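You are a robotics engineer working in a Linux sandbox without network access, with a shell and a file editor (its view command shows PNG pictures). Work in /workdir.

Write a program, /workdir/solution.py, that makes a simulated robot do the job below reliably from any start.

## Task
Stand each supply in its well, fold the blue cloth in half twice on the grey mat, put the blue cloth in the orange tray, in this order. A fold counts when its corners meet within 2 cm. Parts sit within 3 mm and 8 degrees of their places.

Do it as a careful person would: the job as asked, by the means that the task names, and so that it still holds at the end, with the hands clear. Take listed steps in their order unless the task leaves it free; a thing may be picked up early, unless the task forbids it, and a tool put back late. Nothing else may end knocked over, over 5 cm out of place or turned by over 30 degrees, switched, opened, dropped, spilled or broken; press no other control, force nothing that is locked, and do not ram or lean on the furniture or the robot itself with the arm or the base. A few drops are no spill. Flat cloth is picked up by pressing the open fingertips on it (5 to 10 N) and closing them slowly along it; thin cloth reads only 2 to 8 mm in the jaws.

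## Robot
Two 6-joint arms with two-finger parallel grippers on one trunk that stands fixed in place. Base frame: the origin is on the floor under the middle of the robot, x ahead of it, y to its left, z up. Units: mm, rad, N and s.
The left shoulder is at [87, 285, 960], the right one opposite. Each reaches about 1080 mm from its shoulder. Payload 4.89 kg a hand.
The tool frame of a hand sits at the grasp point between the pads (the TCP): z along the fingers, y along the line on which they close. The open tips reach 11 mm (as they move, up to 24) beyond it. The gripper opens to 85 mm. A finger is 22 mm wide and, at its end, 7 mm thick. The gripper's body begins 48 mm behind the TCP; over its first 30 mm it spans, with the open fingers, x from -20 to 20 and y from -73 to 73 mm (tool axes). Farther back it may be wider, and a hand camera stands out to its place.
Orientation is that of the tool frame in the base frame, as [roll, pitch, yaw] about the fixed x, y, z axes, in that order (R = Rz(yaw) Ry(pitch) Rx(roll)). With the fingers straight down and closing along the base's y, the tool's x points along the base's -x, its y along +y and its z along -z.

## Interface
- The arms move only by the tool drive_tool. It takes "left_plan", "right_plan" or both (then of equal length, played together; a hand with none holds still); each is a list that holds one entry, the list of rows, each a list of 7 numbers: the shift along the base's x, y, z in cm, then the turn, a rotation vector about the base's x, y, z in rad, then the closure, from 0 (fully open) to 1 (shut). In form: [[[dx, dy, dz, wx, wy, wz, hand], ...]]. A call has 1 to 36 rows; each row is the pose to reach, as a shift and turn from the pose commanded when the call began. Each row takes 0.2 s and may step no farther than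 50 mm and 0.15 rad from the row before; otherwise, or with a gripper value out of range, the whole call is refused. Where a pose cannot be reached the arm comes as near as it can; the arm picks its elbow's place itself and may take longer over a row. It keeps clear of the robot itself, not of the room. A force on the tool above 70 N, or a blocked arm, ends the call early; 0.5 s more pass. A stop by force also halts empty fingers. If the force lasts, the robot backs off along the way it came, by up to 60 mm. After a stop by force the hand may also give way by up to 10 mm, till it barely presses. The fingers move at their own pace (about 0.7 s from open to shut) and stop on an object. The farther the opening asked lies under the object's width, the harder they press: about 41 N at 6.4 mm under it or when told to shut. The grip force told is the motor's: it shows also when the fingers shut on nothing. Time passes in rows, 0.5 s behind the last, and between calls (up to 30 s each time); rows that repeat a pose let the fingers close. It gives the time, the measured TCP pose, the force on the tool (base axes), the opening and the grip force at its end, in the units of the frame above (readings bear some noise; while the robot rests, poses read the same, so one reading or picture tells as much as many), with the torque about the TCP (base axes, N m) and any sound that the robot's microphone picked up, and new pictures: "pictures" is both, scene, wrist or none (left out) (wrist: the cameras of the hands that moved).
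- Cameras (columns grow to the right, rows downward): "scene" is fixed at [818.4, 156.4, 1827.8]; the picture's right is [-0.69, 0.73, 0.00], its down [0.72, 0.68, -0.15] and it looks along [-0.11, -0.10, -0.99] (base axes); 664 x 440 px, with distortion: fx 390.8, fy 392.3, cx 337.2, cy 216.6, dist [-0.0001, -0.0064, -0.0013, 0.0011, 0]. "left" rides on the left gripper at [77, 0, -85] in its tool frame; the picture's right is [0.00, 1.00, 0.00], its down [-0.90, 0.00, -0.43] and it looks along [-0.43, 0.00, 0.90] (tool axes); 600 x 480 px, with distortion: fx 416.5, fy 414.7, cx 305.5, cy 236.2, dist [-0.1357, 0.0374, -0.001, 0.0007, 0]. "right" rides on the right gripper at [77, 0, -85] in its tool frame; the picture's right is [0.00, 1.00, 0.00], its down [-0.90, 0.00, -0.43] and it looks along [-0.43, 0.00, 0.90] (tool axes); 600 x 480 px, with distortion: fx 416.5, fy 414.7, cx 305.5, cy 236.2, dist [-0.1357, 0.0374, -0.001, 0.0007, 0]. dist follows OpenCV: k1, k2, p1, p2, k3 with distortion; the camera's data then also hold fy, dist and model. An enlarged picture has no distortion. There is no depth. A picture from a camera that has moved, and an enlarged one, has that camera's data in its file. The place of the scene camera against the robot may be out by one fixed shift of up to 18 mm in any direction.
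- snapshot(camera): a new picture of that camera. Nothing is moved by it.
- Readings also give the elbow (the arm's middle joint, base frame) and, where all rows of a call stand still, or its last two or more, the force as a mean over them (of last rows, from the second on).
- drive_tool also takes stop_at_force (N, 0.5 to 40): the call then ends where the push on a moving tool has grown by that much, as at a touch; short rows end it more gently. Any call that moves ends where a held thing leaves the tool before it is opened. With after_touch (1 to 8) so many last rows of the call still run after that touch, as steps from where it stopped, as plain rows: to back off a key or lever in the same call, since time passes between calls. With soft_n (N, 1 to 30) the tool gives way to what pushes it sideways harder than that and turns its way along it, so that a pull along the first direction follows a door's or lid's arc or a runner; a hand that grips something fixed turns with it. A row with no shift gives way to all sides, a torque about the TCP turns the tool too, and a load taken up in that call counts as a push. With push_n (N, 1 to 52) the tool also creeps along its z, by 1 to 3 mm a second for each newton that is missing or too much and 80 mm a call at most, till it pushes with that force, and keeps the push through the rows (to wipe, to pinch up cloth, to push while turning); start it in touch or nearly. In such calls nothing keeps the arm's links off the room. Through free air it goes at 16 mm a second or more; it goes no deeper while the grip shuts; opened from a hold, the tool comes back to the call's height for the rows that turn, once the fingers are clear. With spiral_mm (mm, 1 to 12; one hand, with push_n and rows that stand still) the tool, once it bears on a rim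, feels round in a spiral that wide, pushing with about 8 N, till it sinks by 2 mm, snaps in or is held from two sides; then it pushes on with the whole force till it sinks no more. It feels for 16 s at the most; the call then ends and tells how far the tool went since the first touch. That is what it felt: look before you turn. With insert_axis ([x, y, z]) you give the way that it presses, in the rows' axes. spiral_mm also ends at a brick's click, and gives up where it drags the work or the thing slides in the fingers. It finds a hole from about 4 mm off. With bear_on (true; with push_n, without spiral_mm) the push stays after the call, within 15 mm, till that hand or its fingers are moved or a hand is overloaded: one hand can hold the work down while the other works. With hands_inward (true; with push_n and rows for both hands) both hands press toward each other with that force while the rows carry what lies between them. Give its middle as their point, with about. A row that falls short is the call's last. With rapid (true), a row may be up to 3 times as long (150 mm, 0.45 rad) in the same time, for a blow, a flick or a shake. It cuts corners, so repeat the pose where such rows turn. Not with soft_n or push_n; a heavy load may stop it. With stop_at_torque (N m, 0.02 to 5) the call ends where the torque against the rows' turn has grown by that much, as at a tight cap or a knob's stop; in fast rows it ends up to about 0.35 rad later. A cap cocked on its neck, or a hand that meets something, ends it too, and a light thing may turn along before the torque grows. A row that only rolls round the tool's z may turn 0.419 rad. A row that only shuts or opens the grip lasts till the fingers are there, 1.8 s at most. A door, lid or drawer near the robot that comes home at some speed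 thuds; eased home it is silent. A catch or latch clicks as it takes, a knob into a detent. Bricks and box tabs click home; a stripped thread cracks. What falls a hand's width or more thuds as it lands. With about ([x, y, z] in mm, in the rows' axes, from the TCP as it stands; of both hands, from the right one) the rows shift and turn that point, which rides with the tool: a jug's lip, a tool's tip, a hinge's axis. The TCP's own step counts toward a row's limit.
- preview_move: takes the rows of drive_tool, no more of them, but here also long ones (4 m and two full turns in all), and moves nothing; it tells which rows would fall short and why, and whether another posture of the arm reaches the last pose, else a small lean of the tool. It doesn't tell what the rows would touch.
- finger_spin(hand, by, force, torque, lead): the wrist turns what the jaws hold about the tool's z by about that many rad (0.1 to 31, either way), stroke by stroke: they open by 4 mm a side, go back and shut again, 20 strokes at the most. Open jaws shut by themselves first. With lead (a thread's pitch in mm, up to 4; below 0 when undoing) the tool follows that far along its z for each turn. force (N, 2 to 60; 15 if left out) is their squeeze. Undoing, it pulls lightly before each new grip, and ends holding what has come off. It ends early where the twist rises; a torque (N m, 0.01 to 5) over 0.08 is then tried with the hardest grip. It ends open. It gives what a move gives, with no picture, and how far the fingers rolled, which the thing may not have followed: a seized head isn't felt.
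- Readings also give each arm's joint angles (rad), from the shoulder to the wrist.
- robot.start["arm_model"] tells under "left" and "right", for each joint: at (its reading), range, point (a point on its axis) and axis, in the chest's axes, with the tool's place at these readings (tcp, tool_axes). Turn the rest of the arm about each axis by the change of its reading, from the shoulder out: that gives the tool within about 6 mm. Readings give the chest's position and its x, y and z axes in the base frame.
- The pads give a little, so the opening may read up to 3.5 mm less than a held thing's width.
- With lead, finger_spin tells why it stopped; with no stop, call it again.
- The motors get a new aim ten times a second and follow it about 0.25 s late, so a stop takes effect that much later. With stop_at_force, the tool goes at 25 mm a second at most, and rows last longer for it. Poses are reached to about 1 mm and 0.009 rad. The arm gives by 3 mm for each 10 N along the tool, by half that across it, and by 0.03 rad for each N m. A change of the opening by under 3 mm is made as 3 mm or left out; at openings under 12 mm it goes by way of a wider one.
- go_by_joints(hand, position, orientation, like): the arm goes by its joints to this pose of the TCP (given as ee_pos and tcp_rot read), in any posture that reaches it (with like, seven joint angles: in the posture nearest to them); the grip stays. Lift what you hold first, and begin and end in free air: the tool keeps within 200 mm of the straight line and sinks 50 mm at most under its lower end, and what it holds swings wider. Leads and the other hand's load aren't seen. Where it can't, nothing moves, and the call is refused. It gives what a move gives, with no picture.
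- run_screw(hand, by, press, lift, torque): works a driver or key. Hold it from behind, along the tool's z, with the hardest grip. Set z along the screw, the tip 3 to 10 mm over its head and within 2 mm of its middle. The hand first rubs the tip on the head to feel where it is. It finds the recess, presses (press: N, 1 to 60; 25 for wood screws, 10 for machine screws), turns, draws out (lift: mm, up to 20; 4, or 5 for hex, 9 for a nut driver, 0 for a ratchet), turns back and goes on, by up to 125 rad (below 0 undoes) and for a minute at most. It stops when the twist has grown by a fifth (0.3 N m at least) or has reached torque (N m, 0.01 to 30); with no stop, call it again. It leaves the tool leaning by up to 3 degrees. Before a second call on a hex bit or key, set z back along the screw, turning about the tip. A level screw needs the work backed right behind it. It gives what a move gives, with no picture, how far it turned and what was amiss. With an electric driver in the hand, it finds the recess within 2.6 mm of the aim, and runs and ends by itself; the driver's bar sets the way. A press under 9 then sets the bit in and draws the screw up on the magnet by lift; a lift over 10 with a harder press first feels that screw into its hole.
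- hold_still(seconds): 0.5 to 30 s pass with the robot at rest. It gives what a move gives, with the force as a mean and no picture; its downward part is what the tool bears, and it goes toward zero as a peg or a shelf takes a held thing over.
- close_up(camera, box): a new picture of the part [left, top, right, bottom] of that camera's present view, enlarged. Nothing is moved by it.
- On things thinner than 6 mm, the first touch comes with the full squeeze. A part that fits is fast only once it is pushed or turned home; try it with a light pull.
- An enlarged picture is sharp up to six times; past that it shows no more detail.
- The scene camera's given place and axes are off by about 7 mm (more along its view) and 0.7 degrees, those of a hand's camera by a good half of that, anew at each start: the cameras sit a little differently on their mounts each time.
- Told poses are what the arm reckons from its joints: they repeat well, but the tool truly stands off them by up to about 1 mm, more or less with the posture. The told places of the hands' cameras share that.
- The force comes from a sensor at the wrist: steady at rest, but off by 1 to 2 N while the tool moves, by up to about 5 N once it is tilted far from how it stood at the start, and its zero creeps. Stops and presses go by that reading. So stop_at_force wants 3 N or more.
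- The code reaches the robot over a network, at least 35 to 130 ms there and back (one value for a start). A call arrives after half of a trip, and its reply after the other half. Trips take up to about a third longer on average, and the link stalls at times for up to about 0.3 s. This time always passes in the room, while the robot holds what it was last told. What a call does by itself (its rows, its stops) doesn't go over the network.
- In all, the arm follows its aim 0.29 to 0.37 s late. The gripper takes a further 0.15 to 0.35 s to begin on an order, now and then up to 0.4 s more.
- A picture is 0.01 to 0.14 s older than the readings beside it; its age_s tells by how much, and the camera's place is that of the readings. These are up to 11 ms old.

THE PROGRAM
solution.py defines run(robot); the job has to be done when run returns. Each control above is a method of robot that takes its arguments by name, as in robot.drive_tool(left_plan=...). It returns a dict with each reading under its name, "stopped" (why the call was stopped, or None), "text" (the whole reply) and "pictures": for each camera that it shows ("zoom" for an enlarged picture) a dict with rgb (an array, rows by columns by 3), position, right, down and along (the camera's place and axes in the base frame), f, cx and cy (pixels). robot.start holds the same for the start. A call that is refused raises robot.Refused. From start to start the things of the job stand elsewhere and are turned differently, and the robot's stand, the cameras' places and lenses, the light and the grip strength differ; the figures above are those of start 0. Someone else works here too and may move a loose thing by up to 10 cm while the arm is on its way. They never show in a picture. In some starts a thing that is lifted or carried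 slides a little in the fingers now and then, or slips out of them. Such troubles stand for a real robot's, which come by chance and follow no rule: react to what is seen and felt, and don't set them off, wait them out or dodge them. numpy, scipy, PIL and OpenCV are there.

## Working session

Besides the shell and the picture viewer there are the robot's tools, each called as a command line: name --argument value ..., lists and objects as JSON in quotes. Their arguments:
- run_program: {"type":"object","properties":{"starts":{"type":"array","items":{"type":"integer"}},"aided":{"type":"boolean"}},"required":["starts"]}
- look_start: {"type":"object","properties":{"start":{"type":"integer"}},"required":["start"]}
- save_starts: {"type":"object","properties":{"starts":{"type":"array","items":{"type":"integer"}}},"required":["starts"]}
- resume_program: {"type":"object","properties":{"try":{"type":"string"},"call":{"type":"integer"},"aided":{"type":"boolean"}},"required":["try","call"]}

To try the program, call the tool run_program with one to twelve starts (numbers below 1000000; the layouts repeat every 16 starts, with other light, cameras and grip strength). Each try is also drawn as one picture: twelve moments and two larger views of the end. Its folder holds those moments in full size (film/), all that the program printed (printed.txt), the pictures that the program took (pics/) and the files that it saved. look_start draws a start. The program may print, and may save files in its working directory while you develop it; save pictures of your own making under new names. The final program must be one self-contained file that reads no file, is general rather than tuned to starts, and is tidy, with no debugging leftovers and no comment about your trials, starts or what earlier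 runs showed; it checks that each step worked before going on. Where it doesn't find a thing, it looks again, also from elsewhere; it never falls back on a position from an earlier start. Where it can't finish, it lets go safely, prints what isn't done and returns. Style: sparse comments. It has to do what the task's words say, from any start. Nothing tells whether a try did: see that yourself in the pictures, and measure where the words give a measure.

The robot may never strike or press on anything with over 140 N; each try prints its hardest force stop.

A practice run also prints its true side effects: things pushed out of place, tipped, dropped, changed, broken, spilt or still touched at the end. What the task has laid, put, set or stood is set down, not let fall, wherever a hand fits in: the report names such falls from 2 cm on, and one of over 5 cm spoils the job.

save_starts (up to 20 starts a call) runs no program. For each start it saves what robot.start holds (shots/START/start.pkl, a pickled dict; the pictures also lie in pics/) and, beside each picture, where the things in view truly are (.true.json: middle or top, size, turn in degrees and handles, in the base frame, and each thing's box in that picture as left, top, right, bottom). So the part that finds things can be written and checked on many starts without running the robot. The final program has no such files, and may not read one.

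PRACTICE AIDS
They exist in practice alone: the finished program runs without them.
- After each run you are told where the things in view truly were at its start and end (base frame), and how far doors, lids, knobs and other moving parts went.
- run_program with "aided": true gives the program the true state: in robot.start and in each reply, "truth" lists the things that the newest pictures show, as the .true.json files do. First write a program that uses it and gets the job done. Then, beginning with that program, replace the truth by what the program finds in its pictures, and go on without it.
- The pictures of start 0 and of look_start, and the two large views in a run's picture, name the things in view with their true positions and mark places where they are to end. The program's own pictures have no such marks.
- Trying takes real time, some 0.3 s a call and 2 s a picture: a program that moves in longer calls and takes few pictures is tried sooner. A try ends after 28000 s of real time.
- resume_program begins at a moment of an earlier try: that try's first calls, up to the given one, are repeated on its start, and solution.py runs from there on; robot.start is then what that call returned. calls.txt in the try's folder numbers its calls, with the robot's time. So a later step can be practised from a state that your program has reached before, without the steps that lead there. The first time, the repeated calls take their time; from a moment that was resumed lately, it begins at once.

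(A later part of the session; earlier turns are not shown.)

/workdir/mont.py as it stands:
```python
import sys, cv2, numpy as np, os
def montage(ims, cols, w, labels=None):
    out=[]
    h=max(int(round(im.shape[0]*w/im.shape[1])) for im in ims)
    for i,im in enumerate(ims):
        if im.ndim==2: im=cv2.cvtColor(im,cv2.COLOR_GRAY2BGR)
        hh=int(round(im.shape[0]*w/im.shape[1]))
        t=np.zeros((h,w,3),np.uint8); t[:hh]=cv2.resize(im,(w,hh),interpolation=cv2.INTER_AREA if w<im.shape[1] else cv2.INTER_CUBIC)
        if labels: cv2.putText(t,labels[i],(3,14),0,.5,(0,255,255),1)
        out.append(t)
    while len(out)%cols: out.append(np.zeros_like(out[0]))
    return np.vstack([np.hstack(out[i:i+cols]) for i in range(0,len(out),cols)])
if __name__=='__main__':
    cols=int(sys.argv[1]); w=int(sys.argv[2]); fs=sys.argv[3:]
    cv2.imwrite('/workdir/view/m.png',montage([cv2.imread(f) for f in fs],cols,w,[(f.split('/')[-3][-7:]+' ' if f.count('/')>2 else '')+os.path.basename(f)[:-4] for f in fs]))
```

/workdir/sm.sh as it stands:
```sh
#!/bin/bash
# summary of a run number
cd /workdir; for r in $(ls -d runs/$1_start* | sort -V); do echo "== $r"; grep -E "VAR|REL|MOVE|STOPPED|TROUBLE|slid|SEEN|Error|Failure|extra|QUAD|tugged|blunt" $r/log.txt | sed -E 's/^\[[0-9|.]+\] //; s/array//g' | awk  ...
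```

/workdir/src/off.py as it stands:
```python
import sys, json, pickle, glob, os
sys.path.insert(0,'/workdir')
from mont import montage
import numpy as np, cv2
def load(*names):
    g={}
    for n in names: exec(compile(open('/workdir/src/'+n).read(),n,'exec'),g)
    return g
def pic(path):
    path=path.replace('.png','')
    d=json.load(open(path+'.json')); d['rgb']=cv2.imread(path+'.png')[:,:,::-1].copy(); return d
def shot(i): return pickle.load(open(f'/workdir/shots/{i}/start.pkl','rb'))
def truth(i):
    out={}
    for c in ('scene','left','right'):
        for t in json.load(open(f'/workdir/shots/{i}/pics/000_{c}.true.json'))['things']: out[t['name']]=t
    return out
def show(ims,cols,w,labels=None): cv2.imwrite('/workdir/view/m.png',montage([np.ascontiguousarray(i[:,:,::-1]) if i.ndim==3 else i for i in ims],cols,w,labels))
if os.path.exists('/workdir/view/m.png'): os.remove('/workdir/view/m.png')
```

run_program --starts '[0,1,2,3,6,7,8,9,10,12,13,15]' --aided true

```text
start 0: the program ran to its end; ended at 287 s after 124 calls; force stops 0; side effects: none; picture: runs/029_start0/film.png
truly, at the start (base frame, mm): glue stick middle [796.0, 233.0, 784.0], turned -140.0 degrees; small alcohol bottle middle [713.0, 355.0, 792.0], turned -173.0 degrees; grease pot middle [834.0, 333.0, 768.0], turned -11.0 degrees; dust brush middle [747.0, 413.0, 779.0], turned -75.0 degrees; scouring block middle [739.0, 298.0, 770.0], turned -80.0 degrees; blue cloth middle [824.0, -6.0, 763.0], its own corners [[841.0, 119.0, 757.0], [834.0, 20.0, 743.0], [895.0, -69.0, 765.0], [726.0, 4.0, 743.0]], 31% lying open; grey mat top [865.0, 0.0, 742.0], turned -90.0 degrees; care tray top [850.0, -320.0, 744.0], turned -90.0 degrees
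truly, at the end (base frame, mm): glue stick middle [799.0, 282.0, 753.0], turned 176.0 degrees; small alcohol bottle middle [713.0, 355.0, 792.0], turned -173.0 degrees; grease pot middle [834.0, 333.0, 768.0], turned -11.0 degrees; dust brush middle [747.0, 413.0, 779.0], turned -75.0 degrees; scouring block middle [739.0, 298.0, 770.0], turned -80.0 degrees; blue cloth middle [857.0, -323.0, 750.0], its own corners [[807.0, -371.0, 746.0], [807.0, -381.0, 766.0], [797.0, -380.0, 762.0], [805.0, -379.0, 745.0]], 27% lying open; grey mat top [865.0, 0.0, 742.0], turned -90.0 degrees; care tray top [850.0, -320.0, 744.0], turned -90.0 degrees; orange tray middle [850.0, -320.0, 751.0], turned -90.0 degrees; safety goggles middle [1220.0, -500.0, 777.0], turned -110.0 degrees

start 1: the program ran to its end; ended at 178 s after 88 calls; force stops 0; side effects: none; picture: runs/029_start1/film.png
truly, at the start (base frame, mm): glue stick middle [794.0, 115.0, 784.0], turned 122.0 degrees; small alcohol bottle middle [672.0, 215.0, 792.0], turned 138.0 degrees; grease pot middle [664.0, 287.0, 768.0], turned -35.0 degrees; dust brush middle [751.0, 188.0, 779.0], turned -66.0 degrees; scouring block middle [697.0, 140.0, 770.0], turned 72.0 degrees; blue cloth middle [818.0, -71.0, 761.0], its own corners [[837.0, 34.0, 743.0], [848.0, -62.0, 743.0], [885.0, -140.0, 743.0], [724.0, -72.0, 743.0]], 30% lying open; grey mat top [815.0, -100.0, 742.0], turned -90.0 degrees; care tray top [800.0, -420.0, 744.0], turned -90.0 degrees; orange tray middle [800.0, -420.0, 751.0], turned -90.0 degrees
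truly, at the end (base frame, mm): glue stick middle [794.0, 115.0, 784.0], turned 122.0 degrees; small alcohol bottle middle [672.0, 215.0, 792.0], turned 138.0 degrees; grease pot middle [664.0, 287.0, 768.0], turned -35.0 degrees; dust brush middle [751.0, 188.0, 779.0], turned -66.0 degrees; scouring block middle [697.0, 140.0, 770.0], turned 72.0 degrees; blue cloth middle [795.0, -413.0, 750.0], its own corners [[856.0, -451.0, 745.0], [850.0, -470.0, 768.0], [849.0, -489.0, 756.0], [839.0, -450.0, 746.0]], 29% lying open; grey mat top [815.0, -100.0, 742.0], turned -90.0 degrees; care tray top [800.0, -420.0, 744.0], turned -90.0 degrees; orange tray middle [800.0, -420.0, 751.0], turned -90.0 degrees; safety goggles middle [1170.0, -600.0, 777.0], turned -110.0 degrees

start 2: the program ran to its end; ended at 236 s after 108 calls; force stops 0; side effects: none; picture: runs/029_start2/film.png
truly, at the start (base frame, mm): glue stick middle [742.0, 267.0, 784.0], turned -133.0 degrees; small alcohol bottle middle [747.0, 171.0, 792.0], turned 13.0 degrees; grease pot middle [691.0, 213.0, 768.0], turned 10.0 degrees; dust brush middle [749.0, 341.0, 779.0], turned -82.0 degrees; scouring block middle [667.0, 461.0, 770.0], turned -125.0 degrees; blue cloth middle [765.0, -79.0, 760.0], its own corners [[751.0, 22.0, 743.0], [792.0, -55.0, 743.0], [854.0, -129.0, 743.0], [676.0, -105.0, 743.0]], 30% lying open; grey mat top [815.0, -50.0, 742.0], turned -90.0 degrees; care tray top [800.0, -370.0, 744.0], turned -90.0 degrees; orange tray middle [800.0, -370.0, 751.0], turned -90.0 degrees
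truly, at the end (base frame, mm): glue stick middle [742.0, 267.0, 784.0], turned -133.0 degrees; small alcohol bottle middle [747.0, 171.0, 792.0], turned 13.0 degrees; grease pot middle [691.0, 213.0, 768.0], turned 10.0 degrees; dust brush middle [749.0, 341.0, 779.0], turned -82.0 degrees; scouring block middle [667.0, 461.0, 770.0], turned -125.0 degrees; blue cloth middle [795.0, -366.0, 751.0], its own corners [[844.0, -427.0, 770.0], [846.0, -411.0, 747.0], [843.0, -420.0, 745.0], [846.0, -393.0, 771.0]], 26% lying open; grey mat top [815.0, -50.0, 742.0], turned -90.0 degrees; care tray top [800.0, -370.0, 744.0], turned -90.0 degrees; orange tray middle [800.0, -370.0, 751.0], turned -90.0 degrees; safety goggles middle [1170.0, -550.0, 777.0], turned -110.0 degrees

start 3: the program ran to its end; ended at 236 s after 94 calls; force stops 0; side effects: none; picture: runs/029_start3/film.png
truly, at the start (base frame, mm): glue stick middle [828.0, 563.0, 784.0], turned 91.0 degrees; small alcohol bottle middle [681.0, 275.0, 792.0], turned -94.0 degrees; grease pot middle [685.0, 467.0, 768.0], turned -75.0 degrees; dust brush middle [654.0, 393.0, 779.0], turned -100.0 degrees; scouring block middle [707.0, 333.0, 770.0], turned 101.0 degrees; blue cloth middle [755.0, 26.0, 760.0], its own corners [[741.0, 140.0, 744.0], [780.0, 48.0, 743.0], [845.0, -38.0, 743.0], [661.0, 13.0, 743.0]], 30% lying open; grey mat top [815.0, 50.0, 742.0], turned -90.0 degrees; care tray top [800.0, -270.0, 744.0], turned -90.0 degrees; orange tray middle [800.0, -270.0, 751.0], turned -90.0 degrees
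truly, at the end (base frame, mm): glue stick middle [828.0, 563.0, 784.0], turned 91.0 degrees; small alcohol bottle middle [681.0, 275.0, 792.0], turned -94.0 degrees; grease pot middle [685.0, 467.0, 768.0], turned -75.0 degrees; dust brush middle [654.0, 393.0, 779.0], turned -100.0 degrees; scouring block middle [707.0, 333.0, 770.0], turned 101.0 degrees; blue cloth middle [766.0, 58.0, 747.0], its own corners [[891.0, 177.0, 744.0], [826.0, -58.0, 744.0], [643.0, -67.0, 743.0], [654.0, 172.0, 743.0]], 83% lying open; grey mat top [815.0, 50.0, 742.0], turned -90.0 degrees; care tray top [800.0, -270.0, 744.0], turned -90.0 degrees; orange tray middle [800.0, -270.0, 751.0], turned -90.0 degrees

start 6: the program ran to its end; ended at 233 s after 115 calls; force stops 0; side effects: none; picture: runs/029_start6/film.png
truly, at the start (base frame, mm): glue stick middle [797.0, 190.0, 784.0], turned -104.0 degrees; small alcohol bottle middle [690.0, 417.0, 792.0], turned -92.0 degrees; grease pot middle [694.0, 339.0, 768.0], turned -96.0 degrees; dust brush middle [646.0, 245.0, 779.0], turned -93.0 degrees; scouring block middle [785.0, 288.0, 770.0], turned -160.0 degrees; blue cloth middle [774.0, -30.0, 761.0], its own corners [[764.0, 78.0, 743.0], [785.0, -15.0, 743.0], [860.0, -85.0, 743.0], [682.0, -43.0, 743.0]], 30% lying open; grey mat top [815.0, -50.0, 742.0], turned -90.0 degrees; care tray top [800.0, -370.0, 744.0], turned -90.0 degrees; orange tray middle [800.0, -370.0, 751.0], turned -90.0 degrees
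truly, at the end (base frame, mm): glue stick middle [797.0, 190.0, 784.0], turned -104.0 degrees; small alcohol bottle middle [690.0, 417.0, 792.0], turned -92.0 degrees; grease pot middle [694.0, 339.0, 768.0], turned -96.0 degrees; dust brush middle [646.0, 245.0, 779.0], turned -93.0 degrees; scouring block middle [785.0, 288.0, 770.0], turned -160.0 degrees; blue cloth middle [816.0, -344.0, 755.0], its own corners [[755.0, -399.0, 775.0], [761.0, -417.0, 745.0], [763.0, -415.0, 745.0], [921.0, -322.0, 781.0]], 34% lying open; grey mat top [815.0, -50.0, 742.0], turned -90.0 degrees; care tray top [800.0, -370.0, 744.0], turned -90.0 degrees; orange tray middle [800.0, -370.0, 751.0], turned -90.0 degrees; safety goggles middle [1170.0, -550.0, 777.0], turned -110.0 degrees

start 7: the program ran to its end; ended at 276 s after 110 calls; force stops 0; side effects: none; picture: runs/029_start7/film.png
truly, at the start (base frame, mm): glue stick middle [852.0, 297.0, 784.0], turned 159.0 degrees; small alcohol bottle middle [743.0, 312.0, 792.0], turned 167.0 degrees; grease pot middle [729.0, 189.0, 768.0], turned 4.0 degrees; dust brush middle [691.0, 273.0, 779.0], turned -114.0 degrees; scouring block middle [757.0, 388.0, 770.0], turned 93.0 degrees; blue cloth middle [865.0, -102.0, 759.0], its own corners [[881.0, 14.0, 744.0], [892.0, -81.0, 743.0], [944.0, -158.0, 743.0], [764.0, -114.0, 743.0]], 32% lying open; grey mat top [865.0, -100.0, 742.0], turned -90.0 degrees; care tray top [850.0, -420.0, 744.0], turned -90.0 degrees; orange tray middle [850.0, -420.0, 751.0], turned -90.0 degrees
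truly, at the end (base frame, mm): glue stick middle [852.0, 297.0, 784.0], turned 159.0 degrees; small alcohol bottle middle [743.0, 312.0, 792.0], turned 167.0 degrees; grease pot middle [729.0, 189.0, 768.0], turned 4.0 degrees; dust brush middle [691.0, 273.0, 779.0], turned -114.0 degrees; scouring block middle [757.0, 388.0, 770.0], turned 93.0 degrees; blue cloth middle [856.0, -196.0, 752.0], its own corners [[1011.0, -192.0, 751.0], [913.0, -121.0, 745.0], [752.0, -192.0, 767.0], [881.0, -288.0, 752.0]], 49% lying open; grey mat top [865.0, -100.0, 742.0], turned -90.0 degrees; care tray top [850.0, -420.0, 744.0], turned -90.0 degrees; orange tray middle [850.0, -420.0, 751.0], turned -90.0 degrees

start 8: the program ran to its end; ended at 212 s after 97 calls; force stops 0; side effects: none; picture: runs/029_start8/film.png
truly, at the start (base frame, mm): glue stick middle [632.0, 152.0, 784.0], turned -168.0 degrees; small alcohol bottle middle [697.0, 156.0, 792.0], turned -67.0 degrees; grease pot middle [731.0, 69.0, 768.0], turned 19.0 degrees; dust brush middle [758.0, 304.0, 779.0], turned -116.0 degrees; scouring block middle [786.0, 423.0, 770.0], turned -149.0 degrees; blue cloth middle [814.0, -185.0, 757.0], its own corners [[901.0, -93.0, 744.0], [843.0, -170.0, 743.0], [870.0, -285.0, 743.0], [706.0, -166.0, 743.0]], 36% lying open; grey mat top [815.0, -150.0, 742.0], turned -90.0 degrees; care tray top [800.0, -470.0, 744.0], turned -90.0 degrees
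truly, at the end (base frame, mm): glue stick middle [632.0, 152.0, 784.0], turned -168.0 degrees; small alcohol bottle middle [697.0, 156.0, 792.0], turned -67.0 degrees; grease pot middle [731.0, 69.0, 768.0], turned 19.0 degrees; dust brush middle [758.0, 304.0, 779.0], turned -116.0 degrees; scouring block middle [786.0, 423.0, 770.0], turned -149.0 degrees; blue cloth middle [813.0, -466.0, 750.0], its own corners [[759.0, -507.0, 755.0], [767.0, -521.0, 767.0], [750.0, -513.0, 756.0], [756.0, -514.0, 747.0]], 26% lying open; grey mat top [815.0, -150.0, 742.0], turned -90.0 degrees; care tray top [800.0, -470.0, 744.0], turned -90.0 degrees; orange tray middle [800.0, -470.0, 751.0], turned -90.0 degrees; safety goggles middle [1170.0, -650.0, 777.0], turned -110.0 degrees

start 9: the program ran to its end; ended at 198 s after 97 calls; force stops 0; side effects: none; picture: runs/029_start9/film.png
truly, at the start (base frame, mm): glue stick middle [741.0, 253.0, 784.0], turned -86.0 degrees; small alcohol bottle middle [781.0, 408.0, 792.0], turned -90.0 degrees; grease pot middle [768.0, 178.0, 768.0], turned -150.0 degrees; dust brush middle [743.0, 302.0, 779.0], turned -102.0 degrees; scouring block middle [701.0, 208.0, 770.0], turned 96.0 degrees; blue cloth middle [823.0, -65.0, 762.0], its own corners [[818.0, 45.0, 744.0], [847.0, -39.0, 743.0], [904.0, -114.0, 743.0], [732.0, -85.0, 743.0]], 30% lying open; care tray top [850.0, -370.0, 744.0], turned -90.0 degrees; orange tray middle [850.0, -370.0, 751.0], turned -90.0 degrees
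truly, at the end (base frame, mm): glue stick middle [741.0, 253.0, 784.0], turned -86.0 degrees; small alcohol bottle middle [781.0, 408.0, 792.0], turned -90.0 degrees; grease pot middle [768.0, 178.0, 768.0], turned -150.0 degrees; dust brush middle [743.0, 302.0, 779.0], turned -102.0 degrees; scouring block middle [701.0, 208.0, 770.0], turned 96.0 degrees; blue cloth middle [849.0, -357.0, 749.0], its own corners [[896.0, -403.0, 771.0], [897.0, -411.0, 754.0], [902.0, -417.0, 762.0], [887.0, -409.0, 755.0]], 27% lying open; grey mat top [865.0, -50.0, 742.0], turned -90.0 degrees; care tray top [850.0, -370.0, 744.0], turned -90.0 degrees; orange tray middle [850.0, -370.0, 751.0], turned -90.0 degrees; safety goggles middle [1220.0, -550.0, 777.0], turned -110.0 degrees

start 10: the program ran to its end; ended at 192 s after 96 calls; force stops 0; side effects: none; picture: runs/029_start10/film.png
truly, at the start (base frame, mm): glue stick middle [764.0, 356.0, 784.0], turned 42.0 degrees; small alcohol bottle middle [638.0, 215.0, 792.0], turned 168.0 degrees; grease pot middle [759.0, 126.0, 768.0], turned -16.0 degrees; dust brush middle [695.0, 297.0, 779.0], turned -116.0 degrees; scouring block middle [721.0, 222.0, 770.0], turned -77.0 degrees; blue cloth middle [815.0, -89.0, 758.0], its own corners [[831.0, 24.0, 743.0], [843.0, -72.0, 743.0], [884.0, -160.0, 743.0], [717.0, -87.0, 743.0]], 33% lying open; grey mat top [815.0, -100.0, 742.0], turned -90.0 degrees; care tray top [800.0, -420.0, 744.0], turned -90.0 degrees; orange tray middle [800.0, -420.0, 751.0], turned -90.0 degrees
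truly, at the end (base frame, mm): glue stick middle [764.0, 356.0, 784.0], turned 42.0 degrees; small alcohol bottle middle [638.0, 215.0, 792.0], turned 168.0 degrees; grease pot middle [759.0, 126.0, 768.0], turned -16.0 degrees; dust brush middle [695.0, 297.0, 779.0], turned -116.0 degrees; scouring block middle [721.0, 222.0, 770.0], turned -77.0 degrees; blue cloth middle [801.0, -415.0, 749.0], its own corners [[764.0, -465.0, 768.0], [761.0, -457.0, 745.0], [749.0, -470.0, 758.0], [750.0, -467.0, 772.0]], 26% lying open; grey mat top [815.0, -100.0, 742.0], turned -90.0 degrees; care tray top [800.0, -420.0, 744.0], turned -90.0 degrees; orange tray middle [800.0, -420.0, 751.0], turned -90.0 degrees; safety goggles middle [1170.0, -600.0, 777.0], turned -110.0 degrees

start 12: the program ran to its end; ended at 201 s after 96 calls; force stops 0; side effects: none; picture: runs/029_start12/film.png
truly, at the start (base frame, mm): glue stick middle [800.0, 135.0, 784.0], turned 30.0 degrees; small alcohol bottle middle [643.0, 396.0, 792.0], turned 21.0 degrees; grease pot middle [646.0, 139.0, 768.0], turned 72.0 degrees; dust brush middle [682.0, 239.0, 779.0], turned -82.0 degrees; scouring block middle [676.0, 301.0, 770.0], turned 171.0 degrees; blue cloth middle [771.0, -165.0, 759.0], its own corners [[789.0, -45.0, 744.0], [797.0, -149.0, 743.0], [852.0, -239.0, 743.0], [670.0, -167.0, 743.0]], 34% lying open; grey mat top [815.0, -150.0, 742.0], turned -90.0 degrees; care tray top [800.0, -470.0, 744.0], turned -90.0 degrees; orange tray middle [800.0, -470.0, 751.0], turned -90.0 degrees
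truly, at the end (base frame, mm): glue stick middle [800.0, 135.0, 784.0], turned 30.0 degrees; small alcohol bottle middle [643.0, 396.0, 792.0], turned 21.0 degrees; grease pot middle [646.0, 139.0, 768.0], turned 72.0 degrees; dust brush middle [682.0, 239.0, 779.0], turned -82.0 degrees; scouring block middle [676.0, 301.0, 770.0], turned 171.0 degrees; blue cloth middle [799.0, -460.0, 749.0], its own corners [[845.0, -512.0, 745.0], [848.0, -523.0, 754.0], [854.0, -522.0, 748.0], [837.0, -502.0, 747.0]], 27% lying open; grey mat top [815.0, -150.0, 742.0], turned -90.0 degrees; care tray top [800.0, -470.0, 744.0], turned -90.0 degrees; orange tray middle [800.0, -470.0, 751.0], turned -90.0 degrees; safety goggles middle [1170.0, -650.0, 777.0], turned -110.0 degrees

start 13: the program ran to its end; ended at 211 s after 106 calls; force stops 0; side effects: none; picture: runs/029_start13/film.png
truly, at the start (base frame, mm): glue stick middle [658.0, 247.0, 784.0], turned 48.0 degrees; small alcohol bottle middle [732.0, 240.0, 792.0], turned -35.0 degrees; grease pot middle [691.0, 316.0, 768.0], turned 31.0 degrees; dust brush middle [778.0, 444.0, 779.0], turned -91.0 degrees; scouring block middle [663.0, 375.0, 770.0], turned 71.0 degrees; blue cloth middle [823.0, -48.0, 759.0], its own corners [[791.0, 59.0, 744.0], [824.0, -27.0, 743.0], [923.0, -108.0, 743.0], [728.0, -76.0, 743.0]], 33% lying open; grey mat top [815.0, 0.0, 742.0], turned -90.0 degrees; care tray top [800.0, -320.0, 744.0], turned -90.0 degrees; orange tray middle [800.0, -320.0, 751.0], turned -90.0 degrees
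truly, at the end (base frame, mm): glue stick middle [658.0, 247.0, 784.0], turned 48.0 degrees; small alcohol bottle middle [732.0, 240.0, 792.0], turned -35.0 degrees; grease pot middle [691.0, 316.0, 768.0], turned 31.0 degrees; dust brush middle [778.0, 444.0, 779.0], turned -91.0 degrees; scouring block middle [663.0, 375.0, 770.0], turned 71.0 degrees; blue cloth middle [820.0, -286.0, 755.0], its own corners [[755.0, -336.0, 764.0], [760.0, -359.0, 745.0], [767.0, -361.0, 745.0], [961.0, -257.0, 744.0]], 35% lying open; grey mat top [815.0, 0.0, 742.0], turned -90.0 degrees; care tray top [800.0, -320.0, 744.0], turned -90.0 degrees; orange tray middle [800.0, -320.0, 751.0], turned -90.0 degrees; safety goggles middle [1170.0, -500.0, 777.0], turned -110.0 degrees

start 15: the program ran to its end; ended at 336 s after 147 calls; force stops 0; side effects: none; picture: runs/029_start15/film.png
truly, at the start (base frame, mm): glue stick middle [806.0, 561.0, 784.0], turned 32.0 degrees; small alcohol bottle middle [760.0, 321.0, 792.0], turned 116.0 degrees; grease pot middle [662.0, 326.0, 768.0], turned -140.0 degrees; dust brush middle [734.0, 387.0, 779.0], turned -81.0 degrees; scouring block middle [724.0, 594.0, 770.0], turned 3.0 degrees; blue cloth middle [800.0, 70.0, 760.0], its own corners [[870.0, 169.0, 743.0], [819.0, 89.0, 743.0], [870.0, -8.0, 743.0], [696.0, 70.0, 743.0]], 34% lying open; grey mat top [815.0, 50.0, 742.0], turned -90.0 degrees; care tray top [800.0, -270.0, 744.0], turned -90.0 degrees
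truly, at the end (base frame, mm): glue stick middle [806.0, 561.0, 784.0], turned 32.0 degrees; small alcohol bottle middle [760.0, 321.0, 792.0], turned 116.0 degrees; grease pot middle [662.0, 326.0, 768.0], turned -140.0 degrees; dust brush middle [734.0, 387.0, 779.0], turned -81.0 degrees; scouring block middle [724.0, 594.0, 770.0], turned 3.0 degrees; blue cloth middle [804.0, -256.0, 750.0], its own corners [[839.0, -309.0, 767.0], [841.0, -321.0, 745.0], [821.0, -341.0, 755.0], [853.0, -305.0, 755.0]], 29% lying open; grey mat top [815.0, 50.0, 742.0], turned -90.0 degrees; care tray top [800.0, -270.0, 744.0], turned -90.0 degrees; orange tray middle [800.0, -270.0, 751.0], turned -90.0 degrees; safety goggles middle [1170.0, -450.0, 777.0], turned -110.0 degrees
```

```bash
cd /workdir && ./sm.sh 029
```

```text
== runs/029_start0
VAR 3 45 32
(0.31) S e-12 (0.51) S e1 (0.75) S e4 (0.89) QUAD [222 238 241 234.] [329 332.] TUG (0.99) QUAD [244 252 257 253.] [350 362.] TUG (1.0) QUAD [253 249 254 255.] [364 351.] blunt [7 2 3 1.] 1.03 REL FLAT 129 125 4|125 -130 4|-131 -124 3|-122 129 0  1.0 gaps 255 253 251 256 360 358
(0.5) REL F1 -7 -127 0|3 127 0|8 125 3|-5 -126 0  0.5 gaps 254 251 2 6 252 253
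(0.26) REL F2 -2 -3 0|-5 4 19|6 -3 18|1 1 0  0.26 gaps 20 19 5 13 20 20
REL TRAY -7 -3 3|0 4 23|7 -3 19|0 2 2  0.27 gaps 22 19 8 11 21 21

== runs/029_start1
VAR 3 60 32
(0.3) S e0 (0.92) QUAD [227 234 256 248.] [342 340.] TUG (0.99) QUAD [255 250 250 251.] [359 353.] blunt [3 3 1 7.] 1.02 REL FLAT 127 131 0|125 -119 0|-122 -133 6|-130 120 -2  0.99 gaps 250 253 257 247 363 349
(0.53) REL F1 -2 -131 0|-4 123 0|2 132 4|4 -124 1  0.53 gaps 254 256 9 11 262 248
(0.26) REL F2 -1 -0 0|-5 4 20|6 -9 21|-1 6 1  0.26 gaps 21 26 6 17 24 20
REL TRAY -5 15 2|5 -2 25|17 -17 13|-17 4 3  0.29 gaps 30 41 17 22 40 32

== runs/029_start2
VAR 3 45 40
(0.3) S e3 (0.96) QUAD [227 241 257 249.] [347 340.] TUG (1.0) QUAD [256 246 256 254.] [354 362.] TUG (1.0) QUAD [254 257 254 254.] [364 355.] TUG (1.0) QUAD [257 255 258 255.] [363 362.] blunt [6 1 8 2.] 1.04 REL FLAT 121 138 0|132 -115 0|-118 -138 3|-135 116 0  1.0 gaps 253 255 257 251 365 354
(0.5) REL F1 2 130 2|1 -124 2|-1 -131 1|-2 125 0  0.5 gaps 254 256 6 6 260 250
(0.27) REL F2 5 -10 12|3 4 2|7 -1 0|-15 8 20  0.27 gaps 17 31 28 6 15 26
REL TRAY 10 -11 27|-0 2 4|4 -6 2|-13 15 28  0.26 gaps 28 38 34 10 26 30

== runs/029_start3
VAR 3 60 40
(0.3) S e-3 (0.88) QUAD [257 241 205 239.] [322 343.] TUG (0.6) S e-3 (0.79) QUAD [200 242 252 226.] [319 330.] TUG (0.89) QUAD [248 258 249 213.] [329 354.] TUG (0.71) S (0.68) S e-3 (0.83) REL FLAT 137 121 1|73 -114 1|-110 -123 0|-100 116 0  0.83 gaps 244 239 237 183 348 287

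== runs/029_start6
VAR 7 45 40
(0.3) S e1 (0.92) QUAD [244 224 237 255.] [347 332.] TUG (0.97) QUAD [252 252 241 251.] [361 343.] TUG (1.0) QUAD [257 253 259 255.] [368 356.] TUG (0.98) QUAD [256 256 258 258.] [358 369.] TUG (1.0) blunt [3 6 1 9.] 1.04 REL FLAT 125 130 0|129 -123 0|-123 -132 5|-131 124 -2  1.0 gaps 253 256 256 252 360 359
(0.51) REL F1 7 127 2|-5 -123 2|-7 -129 0|5 125 0  0.51 gaps 251 255 3 7 257 249
(0.34) REL F2 30 -31 7|38 -22 1|40 -28 0|-108 82 33  0.34 gaps 13 187 180 7 12 181
REL TRAY 39 -24 32|48 -7 2|45 -7 2|-132 39 38  0.34 gaps 35 187 183 3 35 190

== runs/029_start7
VAR 7 60 40
(0.32) S (0.31) S e-21 (0.38) D (0.33) S e-15 (0.46) S e17 (0.39) S e-26 (0.24) S e-50 (0.49) REL FLAT 122 7 8|24 77 2|-137 6 24|-8 -90 9  0.49 gaps 121 161 162 177 259 170

== runs/029_start8
VAR 3 45 32
(0.36) S e-2 (0.9) QUAD [257 227 222 254.] [338 340.] TUG (0.99) QUAD [249 247 258 254.] [355 358.] TUG (1.0) QUAD [252 253 258 253.] [356 363.] blunt [2 2 6 2.] 1.03 REL FLAT 122 135 0|131 -119 0|-123 -134 0|-131 118 0  1.0 gaps 254 252 254 255 365 353
(0.52) REL F1 -1 -130 0|-2 125 1|2 129 1|1 -124 0  0.52 gaps 255 254 6 6 260 250
(0.27) REL F2 2 -3 0|-3 15 17|1 -11 8|1 -0 1  0.27 gaps 26 13 3 29 11 23
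REL TRAY -5 -4 12|-1 11 24|5 -6 13|2 -1 4  0.26 gaps 20 11 11 22 11 24

== runs/029_start9
VAR 3 60 32
(0.3) S e-2 (0.83) QUAD [217 225 259 227.] [313 341.] TUG (0.93) QUAD [251 249 254 245.] [370 335.] TUG (0.99) QUAD [255 255 259 256.] [364 361.] blunt [2 2 7 5.] 1.03 REL FLAT 120 134 0|135 -118 0|-118 -136 4|-137 120 -2  0.99 gaps 252 257 257 254 359 362
(0.53) REL F1 -3 -128 0|-2 127 1|2 130 4|2 -128 1  0.53 gaps 255 258 5 6 258 255
(0.27) REL F2 -17 3 37|12 1 0|15 -2 4|-10 -2 5  0.27 gaps 47 25 33 6 47 23
REL TRAY -5 5 28|2 0 11|10 -0 19|-7 -5 12  0.27 gaps 19 18 19 11 18 10

== runs/029_start10
VAR 3 45 40
(0.33) S e-5 (0.94) QUAD [235 235 253 247.] [344 342.] TUG (0.97) QUAD [254 245 252 251.] [353 356.] TUG (0.98) QUAD [254 253 252 251.] [356 358.] blunt [2 4 8 0.] 1.02 REL FLAT 123 132 0|130 -121 0|-122 -130 0|-131 119 -1  0.98 gaps 253 249 254 252 359 355
(0.52) REL F1 -0 -125 0|-13 114 0|6 132 1|7 -121 0  0.52 gaps 239 253 9 26 257 236
(0.28) REL F2 -5 -5 22|-14 2 0|11 0 0|8 2 12  0.28 gaps 25 13 18 25 28 25
REL TRAY -5 6 25|-9 -2 2|9 -1 15|6 -3 29  0.26 gaps 25 14 15 22 19 31

== runs/029_start12
VAR 7 45 32
(0.34) S e-1 (0.94) QUAD [239 243 255 246.] [343 351.] TUG (0.97) QUAD [258 251 254 249.] [353 363.] TUG (1.0) QUAD [259 256 256 255.] [366 360.] blunt [ 6  4 11  1.] 1.04 REL FLAT 127 129 0|127 -124 0|-125 -129 3|-129 124 0  1.0 gaps 253 253 256 252 361 356
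(0.53) REL F1 -5 -125 0|-1 125 0|6 126 1|0 -126 1  0.53 gaps 250 251 5 8 251 250
(0.27) REL F2 -4 -0 0|-2 -1 16|6 -1 10|-0 2 2  0.27 gaps 16 10 5 10 14 14
REL TRAY -3 1 2|7 -4 11|11 1 5|-15 3 4  0.27 gaps 15 26 13 9 14 25

== runs/029_start13
VAR 7 60 32
(0.33) S e2 (0.87) QUAD [203 239 256 244.] [310 352.] TUG (0.96) QUAD [234 252 254 250.] [337 363.] TUG (0.96) QUAD [253 250 252 258.] [344 372.] TUG (1.0) QUAD [256 257 260 256.] [359 367.] blunt [2 8 8 6.] 1.03 REL FLAT 121 133 0|131 -120 0|-120 -132 3|-132 119 0  1.0 gaps 253 251 253 251 359 355
(0.52) REL F1 2 127 1|-0 -126 1|-1 -127 0|-1 125 0  0.52 gaps 253 252 4 2 254 251
(0.32) REL F2 5 -33 15|21 -20 1|22 -22 0|-49 74 0  0.32 gaps 25 119 120 2 25 117
REL TRAY 45 -34 21|58 -14 2|54 -8 2|-157 56 1  0.35 gaps 30 220 222 7 34 225

== runs/029_start15
VAR 7 60 40
(0.34) S e4 (0.8) QUAD [253 216 207 221.] [336 295.] TUG (0.77) S e-3 (0.82) QUAD [241 206 239 230.] [313 335.] TUG (0.38) S TT e-2 (0.89) QUAD [247 225 235 224.] [328 330.] TUG (0.92) QUAD [222 242 246 245.] [339 336.] TUG (0.96) REL FLAT 115 -140 7|102 75 0|-82 158 0|-135 -93 0  0.96 gaps 215 256 254 202 357 290
(0.52) REL F1 -0 136 0|8 -115 2|-15 -136 0|7 116 3  0.52 gaps 251 253 21 31 272 231
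(0.29) REL F2 -7 13 17|7 -0 1|1 -32 1|-1 20 6  0.29 gaps 25 52 14 32 48 22
REL TRAY -7 7 24|3 0 2|3 -28 12|0 20 12  0.29 gaps 25 48 19 30 39 22
```

```bash
cd /workdir && cat kv.py && python3 kv.py 4 480 'runs/029_start*/k*_quarter.pkl@1'
```

```text
# show views saved in keep() pickles: kv.py COLS W glob...
import sys; sys.path.insert(0,'/workdir/src')
from off import *
ims=[];lab=[]
for pat in sys.argv[3:]:
    pat,*sel=pat.split('@')
    for f in sorted(glob.glob('/workdir/runs/'+pat))[:int(sel[1]) if len(sel)>1 else None]:
        d=pickle.load(open(f,'rb')); vs=d[0] if isinstance(d,tuple) else d
        for i,v in enumerate(vs):
            if sel and sel[0] and str(i) not in sel[0]: continue
            ims.append(v[0]['rgb'][::-1,::-1] if v[0]['down'][2]>.3 else v[0]['rgb']); lab.append(f.split('start')[1][:-4])
show(ims,int(sys.argv[1]),int(sys.argv[2]),lab)Traceback (most recent call last):
  File "/workdir/kv.py", line 12, in <module>
    show(ims,int(sys.argv[1]),int(sys.argv[2]),lab)
    ~~~~^^^^^^^^^^^^^^^^^^^^^^^^^^^^^^^^^^^^^^^^^^^
  File "/workdir/src/off.py", line 18, in show
    def show(ims,cols,w,labels=None): cv2.imwrite('/workdir/view/m.png',montage([np.ascontiguousarray(i[:,:,::-1]) if i.ndim==3 else i for i in ims],cols,w,labels))
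                                                                        ~~~~~~~^^^^^^^^^^^^^^^^^^^^^^^^^^^^^^^^^^^^^^^^^^^^^^^^^^^^^^^^^^^^^^^^^^^^^^^^^^^^^^^^^^^^
  File "/workdir/mont.py", line 4, in montage
    h=max(int(round(im.shape[0]*w/im.shape[1])) for im in ims)
ValueError: max() iterable argument is empty
```

View /workdir/view/m.png

```text
The path /workdir/view/m.png does not exist. Please provide a valid path.
```

```bash
cd /workdir && cat src/off.py; ls runs/029_start0; tail -20 runs/029_start0/log.txt | cut -c1-250;  python3 kv.py 4 480 'runs/029_start*/k*_quarter.pkl@0' 2>&1 | tail -1; python3 kv.py 4 480 '029_start*/k*_quarter.pkl@1'
```

```text
import sys, json, pickle, glob, os
sys.path.insert(0,'/workdir')
from mont import montage
import numpy as np, cv2
def load(*names):
    g={}
    for n in names: exec(compile(open('/workdir/src/'+n).read(),n,'exec'),g)
    return g
def pic(path):
    path=path.replace('.png','')
    d=json.load(open(path+'.json')); d['rgb']=cv2.imread(path+'.png')[:,:,::-1].copy(); return d
def shot(i): return pickle.load(open(f'/workdir/shots/{i}/start.pkl','rb'))
def truth(i):
    out={}
    for c in ('scene','left','right'):
        for t in json.load(open(f'/workdir/shots/{i}/pics/000_{c}.true.json'))['things']: out[t['name']]=t
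    return out
def show(ims,cols,w,labels=None): cv2.imwrite('/workdir/view/m.png',montage([np.ascontiguousarray(i[:,:,::-1]) if i.ndim==3 else i for i in ims],cols,w,labels))
if os.path.exists('/workdir/view/m.png'): os.remove('/workdir/view/m.png')
bench.pkl
calls.txt
film
film.png
k001_look.pkl
k002_look.pkl
k003_look.pkl
k004_look.pkl
k005_look.pkl
k006_look.pkl
k007_look.pkl
k008_look.pkl
k009_quarter.pkl
k010_tray.pkl
log.txt
pics
printed.txt
solution.py
[341] QUAD [253. 249. 254. 255.] [364. 351.]
[341] blunt [7. 2. 3. 1.] 1.03
[342] REL FLAT 129 125 4|125 -130 4|-131 -124 3|-122 129 0  1.0 gaps 255 253 251 256 360 358
[345] plan (250.0, 125.0) 0.13 [('right', array([ 868.74, -114.09,  743.91,   -1.59,    0.  ,    0.  ])), ('left', array([868.63, 103.91, 743.91,  -1.59,   0.  ,   0.  ]))] [('left', array([871.47, 111.63, 750.91,  -1.57,   0.  ,   0.  ])), ('right',
[373|192.9] pinch: R(869.9 -113.8 744.6;-1.58 0.01 -0.00) F(-2.6 -0.6 8.4) w2.5 L(868.5 103.5 743.4;-1.59 0.01 0.00) F(-1.6 0.4 8.2) w2.5 ('979 119 746|977 -137 745|759 -136 745|766 120 743', 0.86, 759.0)
[389|197.9] up: R(705.9 -106.5 879.4;-1.57 -0.01 0.01) F(0.1 0.1 -0.4) w2.5 L(706.0 111.8 880.3;-1.57 -0.01 -0.00) F(0.5 -0.2 1.1) w2.5 ('715 129 768|719 -125 767|700 -127 765|708 127 774', 0.11, 895.0)
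[401|202.0] down: R(870.6 -106.7 746.8;-1.57 -0.01 0.01) F(-0.2 -0.1 1.6) w2.5 L(870.9 112.5 747.7;-1.57 -0.01 0.00) F(-0.5 1.1 1.0) w2.5 ('763 130 743|762 -129 743|757 -128 745|762 128 743', 0.47, 763.0)
[415] SEEN k7 [821.   4.] [259. 130.] 0.52 764 130 743|754 -124 743|749 -122 746|762 129 743 open 0.5 gaps 254 251 2 6 252 253
[416] REL F1 -7 -127 0|3 127 0|8 125 3|-5 -126 0  0.5 gaps 254 251 2 6 252 253
[416] foldplan 0.06 {'left': array([801.842, -92.249, 744.813,  -0.018,   0.091,   0.064])} {'left': array([808.497, 104.914, 756.813,  -0.018,   0.078,  -0.701])}
[428|220.6] pinch: L(802.8 -92.6 743.9;-0.02 0.09 0.06) F(0.0 -2.2 6.8) w3.1 ('763 128 743|766 -98 757|757 -105 763|761 126 743', 0.47, 773.0)
[446|226.6] over: L(807.5 106.0 753.1;-0.01 0.08 -0.70) F(-0.3 -1.0 -0.9) w3.1 ('766 137 743|773 110 767|763 110 776|764 135 743', 0.25, 794.0)
[462] SEEN k8 [820.  85.] [130. 124.] 0.25 767 141 743|764 134 762|761 147 761|762 141 743 open 0.26 gaps 20 19 5 13 20 20
[463] REL F2 -2 -3 0|-5 4 19|6 -3 18|1 1 0  0.26 gaps 20 19 5 13 20 20
[476] tray (852.1375122070312, -316.3808898925781) (196.00003051757812, 201.99998474121094) 0.02
[476] plan (177.0, 177.0) -0.01 [('right', array([799.57, 107.36, 743.91,   0.7 ,   0.04,  -0.05]))] [('right', array([ 821.39, -347.15,  750.91,    2.36,   -0.  ,    0.  ]))]
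[502|260.6] pinch: R(800.1 108.8 746.3;0.70 0.05 -0.05) F(-1.8 1.6 8.9) w4.0 ('795 105 744|792 105 786|793 108 780|792 104 744', 0.22, 786.0)
[532|268.0] up: R(927.0 -242.4 914.1;2.35 0.11 0.09) F(-0.5 -0.3 0.0) w4.0 ('931 -248 912|927 -250 954|927 -251 948|932 -250 912', 0.13, 954.0)
[547|272.1] down: R(821.5 -348.4 750.0;2.35 0.01 -0.00) F(1.3 1.7 6.6) w4.0 ('825 -354 747|826 -352 790|824 -354 784|826 -356 748', 0.22, 790.0)
[566] REL TRAY -7 -3 3|0 4 23|7 -3 19|0 2 2  0.27 gaps 22 19 8 11 21 21
ValueError: max() iterable argument is empty
```

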